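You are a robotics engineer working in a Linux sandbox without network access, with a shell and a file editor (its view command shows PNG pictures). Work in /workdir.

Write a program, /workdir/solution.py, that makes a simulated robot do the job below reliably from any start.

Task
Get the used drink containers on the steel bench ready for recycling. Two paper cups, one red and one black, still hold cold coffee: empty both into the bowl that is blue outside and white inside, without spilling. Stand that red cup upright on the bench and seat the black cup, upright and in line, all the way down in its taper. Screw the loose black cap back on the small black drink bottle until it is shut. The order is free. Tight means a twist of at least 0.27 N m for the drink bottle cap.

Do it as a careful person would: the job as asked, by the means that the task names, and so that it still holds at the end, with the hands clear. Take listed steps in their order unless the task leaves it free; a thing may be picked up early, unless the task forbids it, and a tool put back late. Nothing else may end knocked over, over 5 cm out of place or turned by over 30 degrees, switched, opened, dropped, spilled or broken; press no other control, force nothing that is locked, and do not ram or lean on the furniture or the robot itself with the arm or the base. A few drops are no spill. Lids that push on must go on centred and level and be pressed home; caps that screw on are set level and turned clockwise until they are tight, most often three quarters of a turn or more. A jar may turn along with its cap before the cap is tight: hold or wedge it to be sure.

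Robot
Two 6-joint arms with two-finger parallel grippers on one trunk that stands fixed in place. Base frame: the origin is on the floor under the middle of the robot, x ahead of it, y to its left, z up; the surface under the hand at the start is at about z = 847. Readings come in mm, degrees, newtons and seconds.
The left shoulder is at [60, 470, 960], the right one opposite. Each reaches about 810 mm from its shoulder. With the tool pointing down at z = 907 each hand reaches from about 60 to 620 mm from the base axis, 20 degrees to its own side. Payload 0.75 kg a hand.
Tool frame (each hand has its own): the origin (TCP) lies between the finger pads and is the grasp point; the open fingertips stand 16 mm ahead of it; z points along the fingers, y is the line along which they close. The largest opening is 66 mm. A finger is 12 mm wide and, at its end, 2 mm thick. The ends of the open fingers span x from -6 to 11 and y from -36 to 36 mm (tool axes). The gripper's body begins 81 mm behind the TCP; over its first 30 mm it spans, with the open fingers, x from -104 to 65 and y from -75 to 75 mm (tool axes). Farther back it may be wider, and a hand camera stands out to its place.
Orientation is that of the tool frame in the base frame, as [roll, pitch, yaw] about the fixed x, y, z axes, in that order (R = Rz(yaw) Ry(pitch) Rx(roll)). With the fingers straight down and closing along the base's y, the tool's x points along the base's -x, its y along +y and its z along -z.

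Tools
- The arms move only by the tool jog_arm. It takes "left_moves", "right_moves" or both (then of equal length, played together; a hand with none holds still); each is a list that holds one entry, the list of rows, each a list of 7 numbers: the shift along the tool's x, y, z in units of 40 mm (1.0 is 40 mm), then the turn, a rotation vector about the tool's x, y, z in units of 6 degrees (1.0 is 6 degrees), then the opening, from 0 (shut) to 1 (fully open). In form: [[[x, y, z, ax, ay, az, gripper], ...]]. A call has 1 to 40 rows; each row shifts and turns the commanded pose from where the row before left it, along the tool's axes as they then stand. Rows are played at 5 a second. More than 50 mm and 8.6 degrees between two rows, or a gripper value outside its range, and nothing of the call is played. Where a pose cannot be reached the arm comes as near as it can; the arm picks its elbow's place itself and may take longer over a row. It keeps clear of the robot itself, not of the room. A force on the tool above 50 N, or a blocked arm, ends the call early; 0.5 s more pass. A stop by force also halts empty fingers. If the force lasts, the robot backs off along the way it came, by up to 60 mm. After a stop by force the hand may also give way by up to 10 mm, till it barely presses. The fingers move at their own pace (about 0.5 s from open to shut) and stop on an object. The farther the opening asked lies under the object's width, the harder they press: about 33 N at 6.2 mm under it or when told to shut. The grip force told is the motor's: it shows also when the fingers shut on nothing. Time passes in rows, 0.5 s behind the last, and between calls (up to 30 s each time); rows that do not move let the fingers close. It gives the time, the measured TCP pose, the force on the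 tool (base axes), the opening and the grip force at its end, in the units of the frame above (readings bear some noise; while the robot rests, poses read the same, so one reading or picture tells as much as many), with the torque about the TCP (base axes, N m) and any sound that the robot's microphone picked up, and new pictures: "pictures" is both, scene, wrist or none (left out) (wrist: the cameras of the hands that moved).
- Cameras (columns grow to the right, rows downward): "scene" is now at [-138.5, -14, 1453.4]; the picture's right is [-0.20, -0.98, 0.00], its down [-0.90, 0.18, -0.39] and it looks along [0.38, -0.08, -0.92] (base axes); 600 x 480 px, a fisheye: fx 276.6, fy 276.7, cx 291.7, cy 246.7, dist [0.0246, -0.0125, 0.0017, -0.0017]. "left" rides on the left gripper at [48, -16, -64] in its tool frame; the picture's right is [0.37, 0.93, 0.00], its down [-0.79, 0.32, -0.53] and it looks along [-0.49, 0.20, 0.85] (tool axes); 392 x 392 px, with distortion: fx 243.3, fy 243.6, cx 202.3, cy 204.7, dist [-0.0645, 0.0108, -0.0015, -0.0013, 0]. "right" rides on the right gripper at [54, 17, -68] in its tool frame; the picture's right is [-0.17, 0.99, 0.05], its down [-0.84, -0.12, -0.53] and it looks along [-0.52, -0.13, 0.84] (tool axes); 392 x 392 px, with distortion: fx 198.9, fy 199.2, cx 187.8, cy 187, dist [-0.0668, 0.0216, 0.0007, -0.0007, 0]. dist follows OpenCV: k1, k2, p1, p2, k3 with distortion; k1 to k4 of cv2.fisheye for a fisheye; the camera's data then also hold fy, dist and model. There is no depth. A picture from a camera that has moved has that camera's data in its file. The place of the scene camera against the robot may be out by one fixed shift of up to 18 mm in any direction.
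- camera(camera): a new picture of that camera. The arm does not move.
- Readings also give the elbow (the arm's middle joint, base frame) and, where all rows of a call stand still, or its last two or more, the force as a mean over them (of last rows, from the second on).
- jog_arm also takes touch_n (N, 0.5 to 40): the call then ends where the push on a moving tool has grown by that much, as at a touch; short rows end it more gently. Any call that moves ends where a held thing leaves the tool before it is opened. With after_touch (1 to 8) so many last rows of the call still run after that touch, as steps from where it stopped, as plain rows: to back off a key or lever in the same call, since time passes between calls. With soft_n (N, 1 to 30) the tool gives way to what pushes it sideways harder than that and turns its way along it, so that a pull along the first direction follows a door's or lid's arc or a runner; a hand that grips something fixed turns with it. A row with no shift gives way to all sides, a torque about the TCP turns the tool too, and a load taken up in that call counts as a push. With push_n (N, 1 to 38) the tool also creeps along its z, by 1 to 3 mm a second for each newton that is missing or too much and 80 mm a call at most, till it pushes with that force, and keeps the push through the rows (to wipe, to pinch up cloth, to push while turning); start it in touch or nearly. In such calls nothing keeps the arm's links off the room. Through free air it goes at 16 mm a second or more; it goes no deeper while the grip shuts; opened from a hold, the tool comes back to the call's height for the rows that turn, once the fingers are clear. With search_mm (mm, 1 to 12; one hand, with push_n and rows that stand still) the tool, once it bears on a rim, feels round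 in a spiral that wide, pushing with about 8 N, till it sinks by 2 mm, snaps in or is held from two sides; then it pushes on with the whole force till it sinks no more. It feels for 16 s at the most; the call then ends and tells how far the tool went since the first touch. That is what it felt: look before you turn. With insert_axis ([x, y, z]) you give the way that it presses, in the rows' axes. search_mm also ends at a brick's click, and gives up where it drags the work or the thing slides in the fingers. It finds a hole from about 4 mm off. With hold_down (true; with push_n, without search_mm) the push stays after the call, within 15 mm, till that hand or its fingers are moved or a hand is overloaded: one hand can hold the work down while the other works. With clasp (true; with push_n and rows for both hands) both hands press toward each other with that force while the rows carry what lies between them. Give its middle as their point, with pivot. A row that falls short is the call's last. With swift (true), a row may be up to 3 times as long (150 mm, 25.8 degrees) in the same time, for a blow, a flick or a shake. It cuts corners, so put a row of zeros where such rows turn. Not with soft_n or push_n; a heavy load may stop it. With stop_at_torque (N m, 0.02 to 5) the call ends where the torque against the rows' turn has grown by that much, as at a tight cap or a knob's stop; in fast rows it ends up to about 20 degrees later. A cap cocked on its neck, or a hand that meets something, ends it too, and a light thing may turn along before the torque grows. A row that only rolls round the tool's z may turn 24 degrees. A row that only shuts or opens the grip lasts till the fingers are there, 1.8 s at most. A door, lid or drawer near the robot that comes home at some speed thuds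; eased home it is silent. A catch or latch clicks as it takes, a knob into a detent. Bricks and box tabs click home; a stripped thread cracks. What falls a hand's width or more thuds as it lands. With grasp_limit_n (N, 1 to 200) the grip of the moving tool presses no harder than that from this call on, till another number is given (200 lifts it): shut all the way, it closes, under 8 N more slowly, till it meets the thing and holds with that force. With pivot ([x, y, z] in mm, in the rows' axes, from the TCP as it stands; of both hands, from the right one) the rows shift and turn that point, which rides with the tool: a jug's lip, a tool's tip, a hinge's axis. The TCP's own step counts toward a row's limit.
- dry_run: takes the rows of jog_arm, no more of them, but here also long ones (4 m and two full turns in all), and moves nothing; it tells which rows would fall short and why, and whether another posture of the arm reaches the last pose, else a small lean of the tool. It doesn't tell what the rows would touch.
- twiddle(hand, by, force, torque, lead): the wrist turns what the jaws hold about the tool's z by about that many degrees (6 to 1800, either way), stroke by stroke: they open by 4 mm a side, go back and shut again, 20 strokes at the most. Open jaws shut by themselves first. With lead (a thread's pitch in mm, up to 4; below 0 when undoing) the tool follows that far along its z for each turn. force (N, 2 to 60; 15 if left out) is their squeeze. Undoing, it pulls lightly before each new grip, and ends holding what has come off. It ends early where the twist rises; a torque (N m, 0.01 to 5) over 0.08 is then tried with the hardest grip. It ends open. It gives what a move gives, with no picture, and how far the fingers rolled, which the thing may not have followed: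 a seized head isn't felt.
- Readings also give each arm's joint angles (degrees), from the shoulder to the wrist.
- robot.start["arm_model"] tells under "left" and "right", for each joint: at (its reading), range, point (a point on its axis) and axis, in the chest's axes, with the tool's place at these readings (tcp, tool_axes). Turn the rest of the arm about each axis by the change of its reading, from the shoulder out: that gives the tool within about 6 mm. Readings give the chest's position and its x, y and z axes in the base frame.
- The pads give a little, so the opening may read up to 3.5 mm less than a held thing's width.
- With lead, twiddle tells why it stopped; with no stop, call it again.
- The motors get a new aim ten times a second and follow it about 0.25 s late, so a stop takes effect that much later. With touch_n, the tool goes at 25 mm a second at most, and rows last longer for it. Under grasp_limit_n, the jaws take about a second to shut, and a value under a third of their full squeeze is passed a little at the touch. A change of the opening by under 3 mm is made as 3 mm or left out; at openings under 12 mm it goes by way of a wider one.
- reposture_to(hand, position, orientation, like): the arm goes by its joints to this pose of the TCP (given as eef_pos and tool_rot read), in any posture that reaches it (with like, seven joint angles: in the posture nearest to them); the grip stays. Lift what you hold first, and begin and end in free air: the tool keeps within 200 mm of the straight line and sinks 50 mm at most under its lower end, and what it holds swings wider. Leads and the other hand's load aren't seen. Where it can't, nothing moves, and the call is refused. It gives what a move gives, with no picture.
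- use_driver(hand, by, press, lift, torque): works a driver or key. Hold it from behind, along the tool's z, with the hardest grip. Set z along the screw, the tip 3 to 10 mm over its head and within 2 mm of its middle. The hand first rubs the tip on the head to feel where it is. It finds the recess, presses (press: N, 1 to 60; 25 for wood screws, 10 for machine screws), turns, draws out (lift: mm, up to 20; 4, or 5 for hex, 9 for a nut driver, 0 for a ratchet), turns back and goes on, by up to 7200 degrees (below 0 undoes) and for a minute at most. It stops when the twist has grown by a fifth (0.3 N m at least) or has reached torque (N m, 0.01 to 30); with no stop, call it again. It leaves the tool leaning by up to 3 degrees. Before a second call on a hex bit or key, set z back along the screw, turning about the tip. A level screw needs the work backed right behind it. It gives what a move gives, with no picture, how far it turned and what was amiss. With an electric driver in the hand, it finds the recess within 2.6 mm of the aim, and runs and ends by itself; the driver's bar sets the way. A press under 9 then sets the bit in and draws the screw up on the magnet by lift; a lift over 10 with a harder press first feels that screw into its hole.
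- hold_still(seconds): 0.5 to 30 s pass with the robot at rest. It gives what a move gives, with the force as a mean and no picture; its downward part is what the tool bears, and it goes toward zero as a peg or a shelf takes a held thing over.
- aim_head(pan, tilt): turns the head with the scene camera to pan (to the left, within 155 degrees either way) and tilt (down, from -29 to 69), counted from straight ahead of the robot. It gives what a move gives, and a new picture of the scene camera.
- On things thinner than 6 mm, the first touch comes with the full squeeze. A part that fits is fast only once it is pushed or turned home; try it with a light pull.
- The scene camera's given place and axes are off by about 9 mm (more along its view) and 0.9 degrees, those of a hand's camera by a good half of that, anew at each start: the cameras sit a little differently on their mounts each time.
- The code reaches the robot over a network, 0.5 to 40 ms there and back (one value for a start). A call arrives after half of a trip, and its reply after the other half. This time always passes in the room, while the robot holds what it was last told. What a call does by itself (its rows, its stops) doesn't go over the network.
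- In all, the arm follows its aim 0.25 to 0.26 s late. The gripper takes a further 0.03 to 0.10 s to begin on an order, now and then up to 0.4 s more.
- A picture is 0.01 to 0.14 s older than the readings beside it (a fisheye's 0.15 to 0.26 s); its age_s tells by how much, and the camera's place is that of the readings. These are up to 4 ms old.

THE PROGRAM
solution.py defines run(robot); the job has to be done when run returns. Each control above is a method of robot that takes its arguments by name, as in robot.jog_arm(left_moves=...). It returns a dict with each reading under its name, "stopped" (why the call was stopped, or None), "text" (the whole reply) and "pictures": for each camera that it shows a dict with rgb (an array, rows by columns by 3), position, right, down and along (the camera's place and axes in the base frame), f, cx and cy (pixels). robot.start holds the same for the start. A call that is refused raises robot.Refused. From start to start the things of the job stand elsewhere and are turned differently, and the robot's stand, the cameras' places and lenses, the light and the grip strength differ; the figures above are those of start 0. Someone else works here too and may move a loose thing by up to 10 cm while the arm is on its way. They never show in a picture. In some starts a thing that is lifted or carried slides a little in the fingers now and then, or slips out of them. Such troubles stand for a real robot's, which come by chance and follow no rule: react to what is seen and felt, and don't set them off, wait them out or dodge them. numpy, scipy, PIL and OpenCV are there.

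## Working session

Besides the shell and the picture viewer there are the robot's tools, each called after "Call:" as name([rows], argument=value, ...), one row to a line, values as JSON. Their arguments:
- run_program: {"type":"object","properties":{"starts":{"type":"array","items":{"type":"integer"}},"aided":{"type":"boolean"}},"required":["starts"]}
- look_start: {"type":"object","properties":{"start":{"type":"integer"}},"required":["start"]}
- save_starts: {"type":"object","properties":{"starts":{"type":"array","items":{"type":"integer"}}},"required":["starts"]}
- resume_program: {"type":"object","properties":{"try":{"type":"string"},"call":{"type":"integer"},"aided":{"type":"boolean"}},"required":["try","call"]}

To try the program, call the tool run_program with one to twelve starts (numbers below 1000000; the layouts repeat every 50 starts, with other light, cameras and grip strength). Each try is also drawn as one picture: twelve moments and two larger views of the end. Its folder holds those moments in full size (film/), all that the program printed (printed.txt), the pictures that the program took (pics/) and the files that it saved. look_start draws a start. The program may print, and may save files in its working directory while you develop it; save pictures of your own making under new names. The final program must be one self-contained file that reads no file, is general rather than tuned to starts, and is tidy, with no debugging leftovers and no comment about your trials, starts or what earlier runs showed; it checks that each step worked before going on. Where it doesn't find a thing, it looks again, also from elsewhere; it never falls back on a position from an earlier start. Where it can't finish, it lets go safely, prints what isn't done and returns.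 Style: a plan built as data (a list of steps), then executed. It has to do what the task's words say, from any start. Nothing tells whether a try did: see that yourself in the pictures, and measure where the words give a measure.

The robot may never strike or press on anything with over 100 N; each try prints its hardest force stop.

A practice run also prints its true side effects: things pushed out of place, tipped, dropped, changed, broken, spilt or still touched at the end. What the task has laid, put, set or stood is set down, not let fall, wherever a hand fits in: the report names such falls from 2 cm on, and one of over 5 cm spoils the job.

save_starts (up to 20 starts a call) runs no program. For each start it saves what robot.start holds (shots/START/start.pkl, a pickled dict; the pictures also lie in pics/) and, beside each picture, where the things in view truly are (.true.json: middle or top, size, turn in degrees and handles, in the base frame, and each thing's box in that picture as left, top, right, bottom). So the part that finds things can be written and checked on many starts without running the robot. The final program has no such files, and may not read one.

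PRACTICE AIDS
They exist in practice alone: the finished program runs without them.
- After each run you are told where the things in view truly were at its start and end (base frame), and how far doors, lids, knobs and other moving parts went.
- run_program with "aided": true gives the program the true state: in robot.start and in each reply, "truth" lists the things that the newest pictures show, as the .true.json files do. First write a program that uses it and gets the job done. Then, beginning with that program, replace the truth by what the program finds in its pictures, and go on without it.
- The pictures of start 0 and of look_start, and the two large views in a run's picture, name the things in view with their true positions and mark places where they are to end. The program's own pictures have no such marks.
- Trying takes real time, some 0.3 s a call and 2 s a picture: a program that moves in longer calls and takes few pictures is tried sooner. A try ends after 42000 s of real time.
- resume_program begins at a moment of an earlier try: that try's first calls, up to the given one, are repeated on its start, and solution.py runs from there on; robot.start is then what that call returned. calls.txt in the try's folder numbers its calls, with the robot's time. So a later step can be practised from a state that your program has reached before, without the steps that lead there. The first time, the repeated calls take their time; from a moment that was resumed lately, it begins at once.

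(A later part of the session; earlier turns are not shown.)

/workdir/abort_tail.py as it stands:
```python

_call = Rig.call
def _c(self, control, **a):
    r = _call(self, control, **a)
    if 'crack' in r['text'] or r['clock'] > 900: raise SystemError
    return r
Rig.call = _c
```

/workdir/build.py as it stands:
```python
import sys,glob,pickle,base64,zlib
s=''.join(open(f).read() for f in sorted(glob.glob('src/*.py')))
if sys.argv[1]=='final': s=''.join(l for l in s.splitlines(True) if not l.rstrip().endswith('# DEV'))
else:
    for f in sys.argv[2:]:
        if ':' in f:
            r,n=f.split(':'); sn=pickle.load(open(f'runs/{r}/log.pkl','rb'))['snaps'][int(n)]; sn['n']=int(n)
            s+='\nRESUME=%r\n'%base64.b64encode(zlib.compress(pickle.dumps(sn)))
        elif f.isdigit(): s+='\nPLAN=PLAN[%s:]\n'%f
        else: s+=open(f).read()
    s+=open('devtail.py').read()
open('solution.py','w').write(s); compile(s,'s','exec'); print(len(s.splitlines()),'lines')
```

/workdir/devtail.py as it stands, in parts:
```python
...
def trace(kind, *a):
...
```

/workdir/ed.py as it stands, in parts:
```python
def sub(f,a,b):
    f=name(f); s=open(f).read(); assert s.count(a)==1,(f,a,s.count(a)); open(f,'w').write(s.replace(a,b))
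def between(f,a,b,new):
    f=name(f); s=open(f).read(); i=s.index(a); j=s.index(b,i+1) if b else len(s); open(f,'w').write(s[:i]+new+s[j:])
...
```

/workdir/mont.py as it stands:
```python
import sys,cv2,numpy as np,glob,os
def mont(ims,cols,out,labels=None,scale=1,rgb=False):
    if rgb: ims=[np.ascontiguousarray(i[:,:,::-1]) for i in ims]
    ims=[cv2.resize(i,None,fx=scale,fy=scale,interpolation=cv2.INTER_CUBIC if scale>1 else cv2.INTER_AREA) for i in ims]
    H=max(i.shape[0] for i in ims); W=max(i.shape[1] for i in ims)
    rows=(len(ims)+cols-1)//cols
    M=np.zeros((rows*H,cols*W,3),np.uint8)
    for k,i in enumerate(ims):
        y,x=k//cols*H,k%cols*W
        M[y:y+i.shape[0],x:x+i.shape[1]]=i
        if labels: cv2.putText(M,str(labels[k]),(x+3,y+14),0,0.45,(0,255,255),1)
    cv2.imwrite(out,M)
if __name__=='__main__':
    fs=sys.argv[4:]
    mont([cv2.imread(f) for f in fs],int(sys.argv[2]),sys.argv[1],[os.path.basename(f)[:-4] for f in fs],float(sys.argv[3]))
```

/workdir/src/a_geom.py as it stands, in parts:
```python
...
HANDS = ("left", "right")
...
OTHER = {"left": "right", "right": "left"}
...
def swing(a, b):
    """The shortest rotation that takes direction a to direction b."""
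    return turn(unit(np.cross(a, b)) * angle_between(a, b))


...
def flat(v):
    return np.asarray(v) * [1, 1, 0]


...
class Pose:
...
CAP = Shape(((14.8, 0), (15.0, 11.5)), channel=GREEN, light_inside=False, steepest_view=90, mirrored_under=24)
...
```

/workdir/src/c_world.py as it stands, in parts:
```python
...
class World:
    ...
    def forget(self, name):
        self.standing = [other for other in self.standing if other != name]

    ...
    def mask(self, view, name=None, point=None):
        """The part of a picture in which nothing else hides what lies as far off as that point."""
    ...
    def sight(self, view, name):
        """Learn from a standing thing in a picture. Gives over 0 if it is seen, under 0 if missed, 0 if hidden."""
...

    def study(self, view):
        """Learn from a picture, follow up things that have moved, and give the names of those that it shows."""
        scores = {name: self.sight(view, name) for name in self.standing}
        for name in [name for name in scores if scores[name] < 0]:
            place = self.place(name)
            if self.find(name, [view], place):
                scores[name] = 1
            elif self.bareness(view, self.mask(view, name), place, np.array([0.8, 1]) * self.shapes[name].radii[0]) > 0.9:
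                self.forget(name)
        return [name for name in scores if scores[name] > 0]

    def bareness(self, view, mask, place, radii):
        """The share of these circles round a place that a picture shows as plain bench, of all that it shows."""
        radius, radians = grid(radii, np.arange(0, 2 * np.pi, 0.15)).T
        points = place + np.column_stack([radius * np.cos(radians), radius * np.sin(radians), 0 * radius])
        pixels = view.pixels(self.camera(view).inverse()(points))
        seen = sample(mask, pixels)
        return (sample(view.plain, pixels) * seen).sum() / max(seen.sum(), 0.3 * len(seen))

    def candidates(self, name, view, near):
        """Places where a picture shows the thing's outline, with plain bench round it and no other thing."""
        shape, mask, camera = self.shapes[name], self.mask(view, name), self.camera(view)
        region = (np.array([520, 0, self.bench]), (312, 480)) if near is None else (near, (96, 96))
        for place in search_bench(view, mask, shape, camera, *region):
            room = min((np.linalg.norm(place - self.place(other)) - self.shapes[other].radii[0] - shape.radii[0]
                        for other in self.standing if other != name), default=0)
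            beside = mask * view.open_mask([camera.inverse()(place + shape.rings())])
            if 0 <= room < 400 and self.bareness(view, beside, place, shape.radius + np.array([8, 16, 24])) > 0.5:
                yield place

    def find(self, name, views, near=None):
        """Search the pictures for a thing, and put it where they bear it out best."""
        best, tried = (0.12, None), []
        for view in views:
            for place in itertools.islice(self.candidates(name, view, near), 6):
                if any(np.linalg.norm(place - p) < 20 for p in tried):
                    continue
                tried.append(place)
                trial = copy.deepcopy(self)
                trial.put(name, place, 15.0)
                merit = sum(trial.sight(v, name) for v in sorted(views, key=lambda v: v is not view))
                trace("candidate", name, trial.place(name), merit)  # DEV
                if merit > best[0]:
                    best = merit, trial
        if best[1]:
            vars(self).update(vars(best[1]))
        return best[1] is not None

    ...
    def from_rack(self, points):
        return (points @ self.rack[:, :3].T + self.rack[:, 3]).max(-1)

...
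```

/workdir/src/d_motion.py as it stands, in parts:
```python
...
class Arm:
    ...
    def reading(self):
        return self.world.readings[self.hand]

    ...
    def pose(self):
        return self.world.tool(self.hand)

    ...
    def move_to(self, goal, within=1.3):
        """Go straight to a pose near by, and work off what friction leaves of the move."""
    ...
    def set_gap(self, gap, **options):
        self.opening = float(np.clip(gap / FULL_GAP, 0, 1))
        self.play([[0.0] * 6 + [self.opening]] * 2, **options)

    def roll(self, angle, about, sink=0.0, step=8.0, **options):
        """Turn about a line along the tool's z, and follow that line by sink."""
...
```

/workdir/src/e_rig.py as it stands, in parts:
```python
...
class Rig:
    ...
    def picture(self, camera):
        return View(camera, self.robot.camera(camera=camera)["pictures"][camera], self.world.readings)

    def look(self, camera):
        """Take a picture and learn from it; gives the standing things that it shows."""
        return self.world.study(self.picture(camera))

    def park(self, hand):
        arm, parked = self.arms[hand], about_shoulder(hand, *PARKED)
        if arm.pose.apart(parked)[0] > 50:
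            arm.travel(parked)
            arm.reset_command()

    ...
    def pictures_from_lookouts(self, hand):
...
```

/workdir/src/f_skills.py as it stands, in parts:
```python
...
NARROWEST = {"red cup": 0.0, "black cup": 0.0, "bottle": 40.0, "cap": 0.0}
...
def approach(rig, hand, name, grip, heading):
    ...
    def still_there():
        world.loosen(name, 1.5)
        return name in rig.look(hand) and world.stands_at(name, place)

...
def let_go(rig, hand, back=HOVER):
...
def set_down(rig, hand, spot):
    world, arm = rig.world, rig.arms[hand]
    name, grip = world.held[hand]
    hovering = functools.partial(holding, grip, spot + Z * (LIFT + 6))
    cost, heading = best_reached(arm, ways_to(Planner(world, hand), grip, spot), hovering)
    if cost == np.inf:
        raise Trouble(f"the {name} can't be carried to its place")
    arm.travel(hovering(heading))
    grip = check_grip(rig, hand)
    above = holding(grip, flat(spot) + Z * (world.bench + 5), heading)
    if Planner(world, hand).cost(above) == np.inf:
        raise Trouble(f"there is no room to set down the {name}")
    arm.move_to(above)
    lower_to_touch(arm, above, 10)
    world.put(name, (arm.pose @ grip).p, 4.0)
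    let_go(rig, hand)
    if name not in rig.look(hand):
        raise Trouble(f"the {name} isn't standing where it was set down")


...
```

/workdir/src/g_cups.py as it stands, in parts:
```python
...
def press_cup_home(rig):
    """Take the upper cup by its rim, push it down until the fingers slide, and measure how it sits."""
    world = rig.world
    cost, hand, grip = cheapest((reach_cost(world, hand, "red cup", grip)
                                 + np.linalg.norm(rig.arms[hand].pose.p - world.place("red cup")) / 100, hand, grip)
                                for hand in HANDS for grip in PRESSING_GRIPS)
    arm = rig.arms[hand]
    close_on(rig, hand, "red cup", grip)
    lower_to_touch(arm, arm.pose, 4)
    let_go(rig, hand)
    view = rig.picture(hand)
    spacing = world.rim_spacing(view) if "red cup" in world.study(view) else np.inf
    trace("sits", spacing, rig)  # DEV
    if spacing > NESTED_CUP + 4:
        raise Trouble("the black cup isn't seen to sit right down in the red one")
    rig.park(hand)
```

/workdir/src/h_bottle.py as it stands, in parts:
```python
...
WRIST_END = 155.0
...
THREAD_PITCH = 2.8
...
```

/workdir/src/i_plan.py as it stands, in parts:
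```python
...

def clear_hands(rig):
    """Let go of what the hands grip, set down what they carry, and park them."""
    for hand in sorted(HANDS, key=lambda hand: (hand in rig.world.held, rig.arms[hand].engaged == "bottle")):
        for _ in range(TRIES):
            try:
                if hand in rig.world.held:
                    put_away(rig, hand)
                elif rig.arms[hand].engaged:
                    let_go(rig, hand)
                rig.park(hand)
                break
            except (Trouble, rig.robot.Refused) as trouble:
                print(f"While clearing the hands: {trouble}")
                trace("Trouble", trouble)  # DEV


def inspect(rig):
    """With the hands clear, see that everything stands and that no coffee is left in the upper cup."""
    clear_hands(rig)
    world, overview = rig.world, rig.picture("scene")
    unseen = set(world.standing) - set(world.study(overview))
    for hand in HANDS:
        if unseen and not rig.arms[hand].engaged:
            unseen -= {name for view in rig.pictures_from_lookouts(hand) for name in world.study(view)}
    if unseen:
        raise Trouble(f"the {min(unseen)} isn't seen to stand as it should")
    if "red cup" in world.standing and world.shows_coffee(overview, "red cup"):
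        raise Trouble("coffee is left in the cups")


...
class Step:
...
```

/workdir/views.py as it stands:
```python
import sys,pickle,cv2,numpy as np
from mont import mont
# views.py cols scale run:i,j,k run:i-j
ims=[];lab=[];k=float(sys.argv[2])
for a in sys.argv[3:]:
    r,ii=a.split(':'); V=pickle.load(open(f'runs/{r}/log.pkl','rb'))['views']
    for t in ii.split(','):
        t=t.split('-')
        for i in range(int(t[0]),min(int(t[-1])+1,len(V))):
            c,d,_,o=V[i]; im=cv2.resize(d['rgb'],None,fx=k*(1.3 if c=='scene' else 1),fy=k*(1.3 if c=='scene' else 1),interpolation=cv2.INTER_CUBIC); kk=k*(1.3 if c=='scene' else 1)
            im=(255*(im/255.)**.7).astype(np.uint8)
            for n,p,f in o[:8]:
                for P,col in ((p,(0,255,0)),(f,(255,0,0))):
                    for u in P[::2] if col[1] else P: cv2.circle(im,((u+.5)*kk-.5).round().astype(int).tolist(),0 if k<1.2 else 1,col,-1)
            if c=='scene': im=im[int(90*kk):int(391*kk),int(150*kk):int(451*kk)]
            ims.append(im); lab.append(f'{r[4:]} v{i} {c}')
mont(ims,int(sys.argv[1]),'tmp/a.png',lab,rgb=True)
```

```bash
cd /workdir && cat ed.py | head -30; cat > /tmp/e.py <<'E'
from ed import *
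between('c','    def study(self, view):','    def bareness(','''    def follow_up(self, name, views):
        """Search near by for a thing that was missed, unless the first picture shows it in its place.

        Tells whether it was found elsewhere. It is forgotten if not, and the bench is bare where it stood.
        """
        place, radii = self.place(name), np.array([0.8, 1]) * self.shapes[name].radii[0]
        if self.sight(views[0], name) > 0:
            return False
        if self.find(name, views, place):
            return True
        if any(self.bareness(view, self.mask(view, name), place, radii) > 0.9 for view in views):
            self.forget(name)
        return False

''')
sub('c','best, tried = (0.12, None), []','best, tried = (0.18, None), []')
sub('c','''            if 0 <= room < 400 and self.bareness(view, beside, place, shape.radius + np.array([8, 16, 24])) > 0.5:
''','''            free = 0 <= room < 400 and (len(self.rack) == 1 or self.from_rack(place + Z * 40) > -15)
            if free and self.bareness(view, beside, place, shape.radius + np.array([8, 16, 24])) > 0.5:
''')
sub('c','(len(self.rack) == 1 or self.from_rack(place + Z * 40) > -15)','self.from_rack(place + Z * 40) > -20')
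between('e','    def look(self, camera):','    def park(','''    def study(self, view):
        """Learn from a picture. Tells for each thing that it should show whether it does, there or near by."""
        world = self.world
        scores = {name: world.sight(view, name) for name in world.standing}
        second_opinion = view.camera in HANDS and min(scores.values(), default=0) < 0
        views = [self.picture("scene"), view] if second_opinion else [view]
        return {name: score > 0 or world.follow_up(name, views) for name, score in scores.items() if score}

    def look(self, camera):
        return self.study(self.picture(camera))

''')
sub('e','''        world.study(overview)
        for name in names:
            if name in world.standing or world.find(name, [overview], world.place(name)):
''','''        shown = self.study(overview)
        for name in names:
            if name in world.standing and shown.get(name, True):
''')
sub('f','world.study(view)','rig.study(view)')
sub('f','return name in rig.look(hand) and','return rig.look(hand).get(name) and')
sub('f','if name not in rig.look(hand):','if not rig.look(hand).get(name):')
sub('g','if "red cup" in world.study(view) else','if rig.study(view).get("red cup") else')
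between('i','    unseen = set(world.standing)','    if unseen:\n','''    unseen = still_unseen(world.standing, [overview])
    for hand in HANDS:
        if unseen and not rig.arms[hand].engaged:
            unseen = still_unseen(unseen, rig.pictures_from_lookouts(hand))
''')
sub('i','''    clear_hands(rig)
    world, overview = rig.world, rig.picture("scene")
''','''    def still_unseen(names, views):
        sightings = [rig.study(view) for view in views]
        return [name for name in names if not any(shown.get(name) for shown in sightings)]

    clear_hands(rig)
    world, overview = rig.world, rig.picture("scene")
''')
E
python3 /tmp/e.py 2>&1 || PYTHONPATH=. python3 /tmp/e.py; grep -n "look(\|study(" src/*.py t_dry.py | cut -c1-140; sed -n 20,42p src/i_plan.py
```

```text
def sub(f,a,b):
    f=name(f); s=open(f).read(); assert s.count(a)==1,(f,a,s.count(a)); open(f,'w').write(s.replace(a,b))
def between(f,a,b,new):
    f=name(f); s=open(f).read(); i=s.index(a); j=s.index(b,i+1) if b else len(s); open(f,'w').write(s[:i]+new+s[j:])
def name(f):
    import glob
    return glob.glob(f'/workdir/src/{f}_*')[0] if len(f)==1 else f
src/e_rig.py:43:    def study(self, view):
src/e_rig.py:51:    def look(self, camera):
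src/e_rig.py:52:        return self.study(self.picture(camera))
src/e_rig.py:79:        shown = self.study(overview)
src/f_skills.py:76:        return rig.look(hand).get(name) and world.stands_at(name, place)
src/f_skills.py:81:            rig.look(hand)
src/f_skills.py:112:        rig.look("scene")
src/f_skills.py:132:        rig.study(view)
src/f_skills.py:173:    if not rig.look(hand).get(name):
src/g_cups.py:68:            rig.look("scene")
src/g_cups.py:192:    spacing = world.rim_spacing(view) if rig.study(view).get("red cup") else np.inf
src/i_plan.py:24:        sightings = [rig.study(view) for view in views]

def inspect(rig):
    """With the hands clear, see that everything stands and that no coffee is left in the upper cup."""
    def still_unseen(names, views):
        sightings = [rig.study(view) for view in views]
        return [name for name in names if not any(shown.get(name) for shown in sightings)]

    clear_hands(rig)
    world, overview = rig.world, rig.picture("scene")
    unseen = still_unseen(world.standing, [overview])
    for hand in HANDS:
        if unseen and not rig.arms[hand].engaged:
            unseen = still_unseen(unseen, rig.pictures_from_lookouts(hand))
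    if unseen:
        raise Trouble(f"the {min(unseen)} isn't seen to stand as it should")
    if "red cup" in world.standing and world.shows_coffee(overview, "red cup"):
        raise Trouble("coffee is left in the cups")


@dataclass
class Step:
    what: str
    action: object
```

```bash
cd /workdir && cat > exp_tail.py <<'E'

def tighten_cap(rig):
    world = rig.world
    hand = next((hand for hand in HANDS if rig.arms[hand].engaged == "cap"), None)
    if not hand: return
    arm, holder = rig.arms[hand], rig.arms[OTHER[hand]]
    holder.set_gap(NARROWEST["bottle"], grasp_limit_n=16)
    centre = flat(world.place("bottle")) + Z * (arm.pose.p[2] - 1.5)
    arm.set_gap(2 * CAP.radius + 14)
    arm.roll(-WRIST_END - arm.wound, np.zeros(3))
    arm.move_to(Pose(centre, swing(arm.pose.axis, -Z) @ arm.pose.R))
    arm.set_gap(0, grasp_limit_n=24)
    trace("regrip", rig)
    if arm.roll(2 * WRIST_END - 40, np.zeros(3), THREAD_PITCH + 5, step=7, stop_at_torque=0.09):
        z0 = arm.reading.pose.p[2]
        for sink in (10, 0, 6, -22, 0):
            arm.roll(0.5, np.zeros(3), sink, step=0.2)
            for _ in range(5):
                arm.roll(3, np.zeros(3), 0)
                trace("twist", 'PUSH', round(arm.reading.pose.p[2] - arm.command.p[2], 1), round(arm.reading.pose.p[2] - z0, 1), arm.reading.twist, holder.reading.gap, holder.reading.squeeze, arm.reading.gap, DEVS['calls'][-1][2][hand + '_contact_force'][2], rig)
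    let_go(rig, hand, back=35)
    let_go(rig, holder.hand)
PLAN = [PLAN[0], PLAN[7], Step("tighten the cap", tighten_cap)]
E
python3 build.py dev exp_tail.py abort_tail.py
```

```text
1950 lines
```

Call:
run_program(starts=[34,59,35,0,27,55], aided=true)

```text
start 34: the program ran to its end; ended at 253 s after 208 calls; force stops 0; side effects: litter bottle tipped; litter bottle was pushed out of place; picture: runs/032_start34/film.png
truly, at the start (base frame, mm): used paper cup middle [370.0, -148.0, 873.0], turned 147.0 degrees; used bowl middle [552.0, 81.0, 878.0], turned 102.0 degrees; steel bench top top [616.0, 451.0, 844.0], turned -84.0 degrees; used paper cup middle [375.0, 158.0, 873.0], turned -6.0 degrees; empty drink bottle middle [540.0, -210.0, 925.0], turned -45.0 degrees; drink bottle cap middle [444.0, -166.0, 850.0], turned -103.0 degrees; used fork middle [526.0, 286.0, 854.0], turned -97.0 degrees
truly, at the end (base frame, mm): used paper cup middle [356.0, -141.0, 873.0], turned 137.0 degrees; used bowl middle [552.0, 81.0, 878.0], turned 102.0 degrees; steel bench top top [616.0, 451.0, 844.0], turned -84.0 degrees; used paper cup middle [375.0, 158.0, 873.0], turned -6.0 degrees; empty drink bottle middle [439.0, -268.0, 867.0], turned -148.0 degrees; drink bottle cap middle [481.0, -334.0, 866.0], turned -147.0 degrees; used fork middle [526.0, 286.0, 854.0], turned -97.0 degrees
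All steps are done.

start 59: the program ran to its end; ended at 44 s after 25 calls; force stops 0; side effects: none; picture: runs/032_start59/film.png
truly, at the start (base frame, mm): used paper cup middle [437.0, 59.0, 889.0], turned 104.0 degrees; used bowl middle [661.0, 136.0, 894.0], turned 160.0 degrees; steel bench top top [721.0, 500.0, 860.0], turned -87.0 degrees; used paper cup middle [426.0, 167.0, 889.0], turned -59.0 degrees; empty drink bottle middle [722.0, -173.0, 941.0], turned -76.0 degrees; drink bottle cap middle [515.0, -112.0, 866.0], turned -36.0 degrees
truly, at the end (base frame, mm): used paper cup middle [437.0, 59.0, 889.0], turned 104.0 degrees; used bowl middle [661.0, 136.0, 894.0], turned 160.0 degrees; steel bench top top [721.0, 500.0, 860.0], turned -87.0 degrees; used paper cup middle [426.0, 167.0, 889.0], turned -59.0 degrees; empty drink bottle middle [722.0, -173.0, 941.0], turned -76.0 degrees
Trying to set the cap on the bottle: the things can't be brought within reach
Trying to set the cap on the bottle: the things can't be brought within reach
Trying to set the cap on the bottle: the things can't be brought within reach
Trying to set the cap on the bottle: the things can't be brought within reach
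Not done: set the cap on the bottle

start 35: the program ran to its end; ended at 315 s after 256 calls; force stops 0; side effects: none; picture: runs/032_start35/film.png
truly, at the start (base frame, mm): used paper cup middle [284.0, 48.0, 877.0], turned -81.0 degrees; used bowl middle [442.0, -62.0, 882.0], turned -67.0 degrees; steel bench top top [620.0, 395.0, 848.0], turned -92.0 degrees; used paper cup middle [376.0, 280.0, 877.0], turned 179.0 degrees; empty drink bottle middle [568.0, -153.0, 929.0], turned -87.0 degrees; drink bottle cap middle [356.0, -178.0, 854.0], turned -127.0 degrees; used fork middle [520.0, 327.0, 859.0], turned -115.0 degrees
truly, at the end (base frame, mm): used paper cup middle [284.0, 48.0, 877.0], turned -81.0 degrees; used bowl middle [442.0, -62.0, 882.0], turned -67.0 degrees; steel bench top top [620.0, 395.0, 848.0], turned -92.0 degrees; used paper cup middle [376.0, 280.0, 877.0], turned 179.0 degrees; empty drink bottle middle [291.0, -51.0, 929.0], turned 134.0 degrees; used fork middle [520.0, 327.0, 859.0], turned -115.0 degrees
truly, parts that move: steel bench drawer slides from 0 (shut) to 605 (open) mm: 0 at the start, 0 to 0 on the way, 0 at the end; dryer start button slides from 0 (shut) to 4 (open) mm: -0 at the start, -0 to -0 on the way, -0 at the end
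Trying to set the cap on the bottle: the right hand doesn't see the bottle where it should be
All steps are done.

start 0: the program ran to its end; ended at 239 s after 186 calls; force stops 0; side effects: none; picture: runs/032_start0/film.png
truly, at the start (base frame, mm): used paper cup middle [308.0, -20.0, 877.0], turned 144.0 degrees; used bowl middle [492.0, 151.0, 881.0], turned 179.0 degrees; steel bench top top [619.0, 475.0, 847.0], turned -89.0 degrees; used paper cup middle [339.0, 201.0, 877.0], turned -5.0 degrees; empty drink bottle middle [569.0, -38.0, 928.0], turned -125.0 degrees; drink bottle cap middle [399.0, -126.0, 853.0], turned -89.0 degrees; used fork middle [538.0, 405.0, 858.0], turned -83.0 degrees
truly, at the end (base frame, mm): used paper cup middle [308.0, -20.0, 877.0], turned 144.0 degrees; used bowl middle [492.0, 151.0, 881.0], turned 179.0 degrees; steel bench top top [619.0, 475.0, 847.0], turned -89.0 degrees; used paper cup middle [339.0, 201.0, 877.0], turned -5.0 degrees; empty drink bottle middle [313.0, -94.0, 928.0], turned -43.0 degrees; used fork middle [538.0, 405.0, 858.0], turned -83.0 degrees; drink bottle cap middle [313.0, -94.0, 1007.0], turned -13.0 degrees
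All steps are done.

start 27: the program ran to its end; ended at 239 s after 195 calls; force stops 0; side effects: none; picture: runs/032_start27/film.png
truly, at the start (base frame, mm): used paper cup middle [321.0, 31.0, 875.0], turned -158.0 degrees; used bowl middle [476.0, 28.0, 880.0], turned -7.0 degrees; steel bench top top [635.0, 426.0, 846.0], turned -90.0 degrees; used paper cup middle [340.0, 132.0, 875.0], turned -178.0 degrees; empty drink bottle middle [452.0, -119.0, 927.0], turned 166.0 degrees; drink bottle cap middle [385.0, -168.0, 852.0], turned -129.0 degrees; used fork middle [461.0, 322.0, 857.0], turned -123.0 degrees; used teaspoon middle [548.0, 274.0, 853.0], turned -111.0 degrees
truly, at the end (base frame, mm): used paper cup middle [321.0, 31.0, 875.0], turned -158.0 degrees; used bowl middle [476.0, 28.0, 880.0], turned -7.0 degrees; steel bench top top [635.0, 426.0, 846.0], turned -90.0 degrees; used paper cup middle [340.0, 132.0, 875.0], turned -178.0 degrees; empty drink bottle middle [305.0, -61.0, 927.0], turned 156.0 degrees; used fork middle [461.0, 322.0, 857.0], turned -123.0 degrees; drink bottle cap middle [305.0, -61.0, 1005.0], turned -9.0 degrees; used teaspoon middle [548.0, 274.0, 853.0], turned -111.0 degrees
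All steps are done.

start 55: the program ran to its end; ended at 680 s after 550 calls; force stops 0; side effects: none; picture: runs/032_start55/film.png
truly, at the start (base frame, mm): used paper cup middle [440.0, 13.0, 884.0], turned 141.0 degrees; used bowl middle [567.0, -59.0, 889.0], turned -98.0 degrees; steel bench top top [639.0, 445.0, 855.0], turned -84.0 degrees; used paper cup middle [445.0, 196.0, 884.0], turned 158.0 degrees; empty drink bottle middle [529.0, -199.0, 936.0], turned -80.0 degrees; drink bottle cap middle [470.0, -166.0, 861.0], turned -105.0 degrees
truly, at the end (base frame, mm): used paper cup middle [440.0, 13.0, 884.0], turned 141.0 degrees; used bowl middle [567.0, -59.0, 889.0], turned -98.0 degrees; steel bench top top [639.0, 445.0, 855.0], turned -84.0 degrees; used paper cup middle [445.0, 196.0, 884.0], turned 158.0 degrees; empty drink bottle middle [402.0, -122.0, 936.0], turned -6.0 degrees; drink bottle cap middle [402.0, -122.0, 1014.0], turned -28.0 degrees
Trying to set the cap on the bottle: the left hand doesn't see the bottle where it should be
Trying to set the cap on the bottle: the left hand doesn't see the bottle where it should be
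Trying to set the cap on the bottle: the left hand doesn't see the bottle where it should be
All steps are done.
```

```bash
cd /workdir; for s in 34 35 0 27 55; do echo == $s; grep "PUSH" runs/032_start$s/out.txt | sed -E 's/ v[0-9]+ TRUE cap-bottle//; s/twist PUSH//; s/est err.*//; s/\.00? / /g; s/ +/ /g' | awk '{printf "%s |", $0; if (NR%3==0) print ""}'; echo; done
```

```text
== 34
 9.80 -0.20 0.23 41.40 8.90 29.30 13.80 [ 3 0 79.0] yaw -10 -81 tilt 2 2  | 9.50 -0.50 0.22 41.60 9.20 29.10 16.80 [ 3 1 79.0] yaw -10 -81 tilt 2 2  | 9.30 -0.70 0.27 41.60 9 28.80 11.10 [ 4 1 79.0] yaw -11 -81 tilt 2 2  |
 9.50 -0.50 0.29 41.60 9.10 28.80 11.90 [ 4 0 79.0] yaw -11 -82 tilt 2 3  | 9.50 -0.50 0.34 41.60 9.60 28.80 13.90 [ 4 0 79.0] yaw -12 -82 tilt 2 3  | 9.20 -0.80 0.15 41.70 9.60 28.40 12.80 [ 3 -1 79.0] yaw -13 -83 tilt 2 3  |
 9.20 -0.80 0.38 41.90 9.70 28.40 13 [ 3 -1 79.0] yaw -14 -85 tilt 2 3  | 9.20 -0.80 0.42 42 10.30 28.40 13.40 [ 3 -1 79.0] yaw -17 -88 tilt 2 3  | 9.30 -0.70 0.44 42.10 10.30 28.40 12.50 [ 3 -2 79.0] yaw -20 -91 tilt 2 3  |
 9.20 -0.80 0.49 42.10 11.10 28.40 14.10 [ 3 -2 79.0] yaw -23 -93 tilt 2 3  | 14.50 -1.50 0.32 42.10 11.30 27.90 22.50 [ 3 -1 79.0] yaw -23 -94 tilt 2 2  | 14.90 -1.10 0.19 42.10 10.40 27.20 13.10 [ 2 -2 79.0] yaw -24 -94 tilt 2 2  |
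 14.70 -1.30 0.13 42.10 10.80 26.50 18.50 [ 2 -2 79.0] yaw -24 -94 tilt 2 2  | 14.80 -1.20 0.32 42.10 10.80 26.30 15.50 [ 2 -2 79.0] yaw -24 -94 tilt 2 2  | 14.80 -1.20 0.33 42.10 10.70 25.80 21 [ 2 -2 79.0] yaw -24 -94 tilt 2 2  |
 -1.90 4.10 0.11 42.30 11.60 24.20 -6.90 [ 5 -8 77.0] yaw -24 -95 tilt 7 7  | -1.90 4.10 0.12 42.30 11 23.70 -5.50 [ 5 -9 78.0] yaw -24 -95 tilt 7 7  | -1.70 4.30 0.13 42.40 11 21.60 -6.40 [ 6 -10 78.0] yaw -24 -95 tilt 9 9  |
 0 6.30 0.03 42.40 12.20 0 1.40 [ 10 -16 76.0] yaw -24 -95 tilt 14 14  | 0 6.30 0.04 42.40 12 0 -1.70 [ 9 -16 76.0] yaw -24 -95 tilt 14 14  | 0 6.30 0.01 42.40 12.20 0 -1.10 [ 9 -17 76.0] yaw -24 -95 tilt 14 14  |
 0 6.30 0.01 42.40 11.90 0 0.80 [ 9 -17 76.0] yaw -24 -95 tilt 14 14  | 0 6.30 0.01 42.40 11.80 0 1 [ 9 -17 76.0] yaw -24 -95 tilt 14 14  | 0 6.30 0.03 42.40 11.80 0 1.40 [ 9 -17 76.0] yaw -24 -95 tilt 14 14  |
 0 6.30 0.01 42.40 12.10 0 -1.10 [ 9 -17 76.0] yaw -24 -95 tilt 14 14  |
== 35
 10 0 0.42 41.40 7.90 29.40 18.30 [ 0 0 79.0] yaw -153 -95 tilt 1 1  | 9.90 -0.10 0.35 41.20 6.90 29.40 13.70 [ 0 0 79.0] yaw -157 -98 tilt 0 1  | 9.80 -0.20 0.42 41.20 7.10 29.40 17.40 [ 0 1 79.0] yaw -159 -101 tilt 0 1  |
 9.70 -0.30 0.46 41.20 6.90 29.40 12.10 [ 1 0 78.0] yaw -162 -103 tilt 0 1  | 9.70 -0.30 0.56 41.40 7.80 29.40 14 [ 0 0 78.0] yaw -164 -106 tilt 0 1  | 9.70 -0.30 0.65 41.40 8.60 29.40 9.10 [ 0 0 78.0] yaw -167 -109 tilt 0 1  |
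 9.70 -0.30 0.67 41.40 8.60 29.40 15.10 [ 0 0 78.0] yaw -170 -112 tilt 0 1  | 9.70 -0.30 0.68 41.60 8.70 29.40 7 [ 0 0 78.0] yaw -172 -115 tilt 0 1  | 9.70 -0.30 0.51 41.40 8 29.40 12.50 [ 0 0 78.0] yaw -177 -119 tilt 0 1  |
 9.70 -0.30 0.56 41.40 7.60 29.40 7.30 [ 0 0 78.0] yaw -179 -122 tilt 0 1  | 15.80 -0.20 0.64 41.20 7.20 29.40 17.30 [ 0 0 78.0] yaw 178 -125 tilt 0 1  | 15.80 -0.20 0.69 41.40 7.90 29.40 14.10 [ 0 0 78.0] yaw 175 -128 tilt 0 1  |
 15.80 -0.20 0.76 41.20 7.20 29.40 8.50 [ 0 0 78.0] yaw 173 -130 tilt 0 1  | 15.90 -0.10 0.78 41.20 7 29.40 5.80 [-1 -1 79.0] yaw 170 -133 tilt 0 1  | 15.80 -0.20 0.69 41.40 7.10 29.40 15.70 [ 0 0 78.0] yaw 167 -136 tilt 0 1  |
 -2.90 3.10 0.42 41.40 8.30 29.40 -9.20 [ 2 -1 78.0] yaw 162 -140 tilt 2 2  | -2.70 3.30 0.50 41.40 7.90 29.40 -13.90 [ 3 -1 78.0] yaw 159 -143 tilt 3 2  | -2.40 3.60 0.37 40.70 5.90 29.40 -11 [ 3 -1 78.0] yaw 155 -146 tilt 3 2  |
 -2 4 0.39 40.90 6.50 29.40 -12.30 [ 3 0 78.0] yaw 152 -149 tilt 3 2  | -2 4 0.37 40.90 6.40 29.40 -2.20 [ 4 -1 78.0] yaw 149 -152 tilt 3 2  | -2.50 3.50 0.37 40.90 6.50 29.40 5.20 [ 4 -2 78.0] yaw 146 -156 tilt 3 2  |
 -2.50 3.50 0.34 40.90 5.90 29.40 0.40 [ 3 -2 78.0] yaw 143 -159 tilt 3 2  | -2.70 3.30 0.29 40.70 5.50 29.40 -7.20 [ 4 -2 78.0] yaw 139 -162 tilt 3 2  | 0 3.30 0.05 40.50 1 29.40 -0.80 [ 2 -2 78.0] yaw 135 -166 tilt 3 2  |
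 0 3.30 0.32 40.70 5.40 29.40 -1.60 [ 3 -2 78.0] yaw 134 -168 tilt 3 2  |
== 0
 9.80 -0.20 0.22 43.10 15.50 29.40 12.50 [ 1 0 78.0] yaw -23 14 tilt 0 1  | 9.70 -0.30 0.24 43.10 15 29.40 17.80 [ 1 0 78.0] yaw -23 10 tilt 0 1  | 9.70 -0.30 0.19 43.10 15.20 29.40 11.30 [ 0 0 78.0] yaw -23 7 tilt 0 1  |
 9.70 -0.30 0.46 43.10 14.60 29.40 8.70 [ 0 -1 79.0] yaw -24 5 tilt 0 1  | 9.70 -0.30 0.54 43.10 14.30 29.40 8.30 [ 0 0 79.0] yaw -27 2 tilt 0 1  | 9.40 -0.60 0.48 43.10 14.40 29.70 16 [ 0 0 79.0] yaw -28 2 tilt 0 0  |
 9.40 -0.60 0.46 43.10 14.70 29.70 1.40 [ 0 0 79.0] yaw -28 2 tilt 0 0  | 9.40 -0.60 0.39 43.10 14.40 30 4.10 [ 1 0 79.0] yaw -28 2 tilt 0 0  | 9.50 -0.50 0.29 43.10 14.50 29.70 9.40 [ 0 0 79.0] yaw -28 2 tilt 0 0  |
 9.50 -0.50 0.37 43.10 14.40 29.40 8.90 [ 0 0 79.0] yaw -28 2 tilt 0 0  | 14.40 -1.60 0.26 43.10 14.40 29.40 19.30 [ 0 0 79.0] yaw -28 2 tilt 0 0  | 14.10 -1.90 0.32 43.10 14.50 29.40 13.60 [ 0 0 79.0] yaw -28 2 tilt 0 0  |
 13.70 -2.30 0.35 43.10 14.90 29.40 12 [ 0 0 79.0] yaw -28 2 tilt 0 0  | 13.40 -2.60 0.34 43.10 14.40 29.40 12.30 [ 0 0 79.0] yaw -28 2 tilt 0 0  | 13.40 -2.60 0.32 43.10 14.90 29.40 8.10 [ 0 0 79.0] yaw -28 2 tilt 0 0  |
 -4.60 1.40 0.36 43.10 15.40 29.10 -8.60 [ 1 -1 78.0] yaw -28 1 tilt 1 1  | -4.40 1.60 0.27 43.10 14.70 28.60 -8.90 [ 1 -2 78.0] yaw -29 1 tilt 1 1  | -4.50 1.50 0.37 43.10 15.10 28.60 -8.10 [ 1 -3 78.0] yaw -29 1 tilt 2 2  |
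 -3.80 2.20 0.36 43.10 14.70 28.30 -8.90 [ 1 -4 78.0] yaw -29 0 tilt 3 3  | -3.80 2.20 0.24 43.10 14.30 28 -6 [ 2 -4 78.0] yaw -29 1 tilt 3 3  | -3.70 2.30 0.54 43.40 15.60 28 -7.10 [ 2 -4 79.0] yaw -31 -1 tilt 3 3  |
 -2.70 3.30 0.57 43.40 16 28 -9.60 [ 2 -4 78.0] yaw -34 -5 tilt 3 3  | -2.80 3.20 0.51 43.70 16.60 28 1 [ 3 -4 78.0] yaw -37 -7 tilt 4 4  | -2.80 3.20 0.28 43.40 15.90 28 -2.30 [ 2 -5 78.0] yaw -41 -11 tilt 4 4  |
 -2.80 3.20 0.41 43.10 14.80 28 -3.40 [ 3 -5 78.0] yaw -43 -14 tilt 4 4  |
== 27
 9.90 -0.10 0.54 42.90 14.30 29.40 11.50 [ 0 0 78.0] yaw 176 10 tilt 0 1  | 9.70 -0.30 0.75 43.20 14.40 29.40 13.60 [ 0 0 78.0] yaw 175 8 tilt 0 1  | 9.30 -0.70 0.47 42.90 14.40 29.40 18.30 [ 0 0 78.0] yaw 172 6 tilt 0 0  |
 9.30 -0.70 0.60 42.70 13.70 29.40 17.90 [ 0 0 78.0] yaw 170 3 tilt 0 1  | 9.50 -0.50 0.60 42.40 12.10 29.40 13.80 [ 0 0 78.0] yaw 167 1 tilt 0 1  | 9.20 -0.80 0.61 42.10 10.90 29.40 11.20 [ 0 0 78.0] yaw 164 -2 tilt 0 1  |
 9.40 -0.60 0.64 41.90 10.40 29.40 11.80 [ 0 0 78.0] yaw 162 -5 tilt 0 0  | 9.30 -0.70 0.72 41.90 10.90 29.40 13.10 [ 0 0 78.0] yaw 160 -7 tilt 0 0  | 9.40 -0.60 0.71 41.90 10.70 29.40 9.90 [ 0 -1 78.0] yaw 158 -9 tilt 0 0  |
 9.40 -0.60 0.71 41.90 11.20 29.70 13.60 [ 1 0 78.0] yaw 158 -9 tilt 0 0  | 14.80 -1.20 0.54 41.90 10.60 29.20 19.90 [ 0 0 78.0] yaw 158 -9 tilt 0 1  | 15 -1 0.52 41.60 10.10 29.20 11.10 [ 0 0 78.0] yaw 158 -9 tilt 0 1  |
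 15 -1 0.57 41.60 9.90 28.90 14.50 [ 0 0 78.0] yaw 158 -9 tilt 0 1  | 15 -1 0.59 41.60 9.90 29.20 15.30 [ 0 0 78.0] yaw 158 -9 tilt 0 1  | 15 -1 0.35 41.60 10 28.60 15 [ 0 -1 78.0] yaw 158 -8 tilt 0 1  |
 -2.80 3.20 0.35 41.60 9.90 28.10 -15.60 [ 6 -3 78.0] yaw 157 -9 tilt 5 5  | -2.70 3.30 0.43 41.60 10.20 27.30 -2.80 [ 5 -4 78.0] yaw 157 -9 tilt 5 5  | -2.70 3.30 0.48 41.60 10.10 27 -12.20 [ 5 -4 78.0] yaw 157 -9 tilt 5 5  |
 -2.60 3.40 0.23 41.90 10.50 26.50 -9.10 [ 6 -6 77.0] yaw 157 -9 tilt 6 6  | -2.60 3.40 0.37 41.90 10.30 25.90 -7.80 [ 7 -6 78.0] yaw 157 -9 tilt 6 6  | -2.40 3.60 0.25 41.90 10.70 25.10 -4.90 [ 7 -7 78.0] yaw 157 -9 tilt 7 7  |
 -2.20 3.80 0.22 41.90 10.50 24.60 -12.60 [ 7 -7 78.0] yaw 157 -9 tilt 7 7  | -2.10 3.90 0.25 41.90 10.90 23.80 -0.50 [ 8 -8 78.0] yaw 156 -9 tilt 8 8  | -2.30 3.70 0.36 41.60 10.20 23.50 0.20 [ 8 -8 78.0] yaw 156 -10 tilt 8 8  |
 -2.20 3.80 0.13 41.90 11.10 22.70 -11.50 [ 8 -9 78.0] yaw 156 -9 tilt 9 9  |
== 55
 10 0 -0.01 42.80 14 29.20 16 [ 0 0 78.0] yaw 58 40 tilt 0 1  | 10 0 0.11 42.80 14.30 29.20 17.50 [ 0 0 78.0] yaw 58 37 tilt 0 1  | 9.80 -0.20 0.33 42.80 14.10 29.20 15 [ 0 0 78.0] yaw 57 35 tilt 0 1  |
 9.70 -0.30 0.37 42 15.10 29.20 8.30 [ 0 0 78.0] yaw 55 32 tilt 0 1  | 9.70 -0.30 0.40 42 14.50 29.20 3.30 [ 0 0 78.0] yaw 53 30 tilt 0 1  | 9.70 -0.30 0.48 41.80 14.20 29.20 8.50 [ 0 0 78.0] yaw 50 27 tilt 0 1  |
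 9.70 -0.30 0.51 41.50 13.50 29.20 10.90 [ 0 0 78.0] yaw 48 25 tilt 0 1  | 9.80 -0.20 0.55 41.80 14.30 29.20 9.70 [ 0 0 78.0] yaw 45 22 tilt 1 1  | 9.80 -0.20 0.36 41.50 10.50 29.20 8.60 [ 1 -1 78.0] yaw 41 19 tilt 1 1  |
 10 0 0.39 41.50 10.60 29.20 16 [ 1 -1 78.0] yaw 39 16 tilt 1 1  | 15.90 -0.10 0.48 41.20 9.60 29.20 11.20 [ 0 -1 78.0] yaw 36 13 tilt 1 1  | 15.90 -0.10 0.55 41.50 10.20 29.20 2.50 [ 0 -1 78.0] yaw 33 11 tilt 1 1  |
 16 0 0.53 41.50 11.10 29.20 17.90 [ 0 -1 78.0] yaw 31 8 tilt 1 1  | 15.90 -0.10 0.54 41.80 11 29.20 5.90 [ 0 -2 78.0] yaw 28 5 tilt 1 1  | 15.80 -0.20 0.55 42 12 29.20 6.90 [ 0 -1 78.0] yaw 25 2 tilt 1 1  |
 -3.10 2.90 0.25 41.80 11.60 29.20 -9 [ 3 -1 78.0] yaw 20 -2 tilt 3 3  | -2.70 3.30 0.22 41.50 10.40 29.20 -8.50 [ 4 -2 78.0] yaw 17 -5 tilt 3 3  | -2.20 3.80 0.22 41 9.60 29.20 -2.80 [ 4 -2 78.0] yaw 14 -8 tilt 4 3  |
 -2.20 3.80 0.33 41 8.50 29.20 -12.90 [ 5 -4 78.0] yaw 12 -10 tilt 4 3  | -1.80 4.20 0.25 41 8.30 29.20 -12.40 [ 5 -4 78.0] yaw 9 -14 tilt 4 4  | -1.90 4.10 0.27 41 8.70 29.20 -3.70 [ 4 -4 78.0] yaw 5 -17 tilt 4 3  |
 -1.90 4.10 0.31 41 8.70 29.20 -3.80 [ 4 -4 78.0] yaw 2 -20 tilt 4 3  | -2 4 0.42 41 8.80 29.20 3.40 [ 3 -4 78.0] yaw 0 -23 tilt 4 3  | -2.20 3.80 0.42 41.50 10.40 29.20 -0.50 [ 3 -4 78.0] yaw -3 -26 tilt 4 4  |
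 -2.20 3.80 0.39 41.20 10.30 29.20 -3.30 [ 4 -4 78.0] yaw -6 -29 tilt 4 3  |
```

```bash
cd /workdir && for s in 35 55; do echo == $s; n=$(grep -n "STEP.*set the cap" runs/032_start$s/out.txt | head -1 | cut -d: -f1); tail -n +$n runs/032_start$s/out.txt | grep -E "MISS|Trouble|candidate|shift" | cut -c1-130 | head -24; done
```

```text
== 35
 shift 3.01 bottle right [300.0 -75.0 846.9]
    sight v13 right bottle ag 0.52 seen 0.65 chi 26 [ -1.9 -13.7  -6.7  -0.1   0.4  -1.0]  MISS
    sight v19 right bottle ag 0.48 seen 0.65 chi 16 [-0.3 -9.5 -3.8  0.5  0.1 -0.7]  MISS
    sight v25 right bottle ag 0.52 seen 0.65 chi 28 [ -1.4 -14.3  -5.3  -0.1   0.2  -0.6]  MISS
 Trouble the right hand doesn't see the bottle where it should be
 shift 2.91 bottle right [300.0 -50.0 848.7]
 shift 0.22 cap None [ 359.8 -173.0  848.8]
== 55
 shift 3.57 bottle right [ 400.0 -100.0  851.4]
    sight v15 right bowl ag 0.45 seen 0.64 chi 4 [-6.6  3.3  3.4  0.1 -0.0 -1.6]  MISS
    sight v15 right bowl ag 0.33 seen 0.68 chi 3 [ 22.9  -5.1 -15.2   1.5  -0.4  -0.4]  MISS
 shift 1.00 cap None [ 463.5 -163.1  852.7]
    sight v27 left bottle ag 0.47 seen 0.59 chi 3 [-1.8  5.7  2.5  1.8  0.8 -0.5]  MISS
    sight v33 left bottle ag 0.44 seen 0.54 chi 0 [-0.4  0.8 -0.4  0.0  0.3 -0.6]  MISS
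    sight v39 left bottle ag 0.51 seen 0.61 chi 1 [-0.7  1.9  1.2  0.8  0.5 -0.6]  MISS
 Trouble the left hand doesn't see the bottle where it should be
 shift 2.72 bottle right [ 400.0 -125.0  854.7]
    sight v50 right bowl ag 0.45 seen 0.80 chi 1 [ 1.6 -1.5 -3.3  1.5 -0.4  0.8]  MISS
 shift 0.21 cap None [ 450.0 -224.2  854.7]
    sight v62 left bottle ag 0.50 seen 0.62 chi 1 [-0.4 -0.4 -1.3  0.4  0.5 -0.8]  MISS
    sight v68 left bottle ag 0.44 seen 0.62 chi 1 [-1.0  0.0 -0.9  0.6  0.6 -0.8]  MISS
    sight v74 left bottle ag 0.52 seen 0.62 chi 1 [-1.0 -0.3 -0.7 -0.1  0.4 -0.8]  MISS
 Trouble the left hand doesn't see the bottle where it should be
 shift 1.12 bottle None [ 406.0 -127.8  854.8]
 shift 0.09 cap None [ 474.2 -250.4  854.8]
    sight v89 left bottle ag 0.54 seen 0.62 chi 1 [-0.8 -0.1 -1.4  0.1  0.4 -0.8]  MISS
    sight v95 left bottle ag 0.52 seen 0.62 chi 1 [-1.2  0.2 -0.7  0.6  0.6 -0.8]  MISS
    sight v101 left bottle ag 0.54 seen 0.62 chi 1 [-1.1 -0.2  0.1  0.4  0.5 -0.8]  MISS
 Trouble the left hand doesn't see the bottle where it should be
 shift 1.12 bottle None [ 406.0 -127.4  855.0]
 shift 0.09 cap None [ 475.1 -249.2  855.0]
    sight v116 left bottle ag 0.45 seen 0.61 chi 1 [-0.9  0.7  0.2  0.8  0.6 -0.7]  MISS
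```

```bash
cd /workdir
python3 views.py 3 1 032_start35:11,12,13 032_start55:26,27,62; grep -E "v1[123] right bottle" runs/032_start35/out.txt | cut -c1-120;  grep -E "v2[567] left bottle" runs/032_start55/out.txt | cut -c1-120
```

```text
    sight v11 right bottle ag 0.80 seen 0.68 chi 2 [ 0.6  0.4 -5.6  1.1 -0.3  0.4]  
    sight v12 right bottle ag 0.65 seen 0.69 chi 1 [ 0.1 -0.4 -3.4  0.1 -0.1  0.3]  
    sight v13 right bottle ag 0.52 seen 0.65 chi 26 [ -1.9 -13.7  -6.7  -0.1   0.4  -1.0]  MISS
    sight v25 left bottle ag 0.75 seen 0.74 chi 6 [-0.7  3.0 -7.1  2.5  0.7  0.0]  
    sight v26 left bottle ag 0.65 seen 0.69 chi 3 [-1.7  2.1 -3.0  2.2  0.9 -0.6]  
    sight v27 left bottle ag 0.47 seen 0.59 chi 3 [-1.8  5.7  2.5  1.8  0.8 -0.5]  MISS
```

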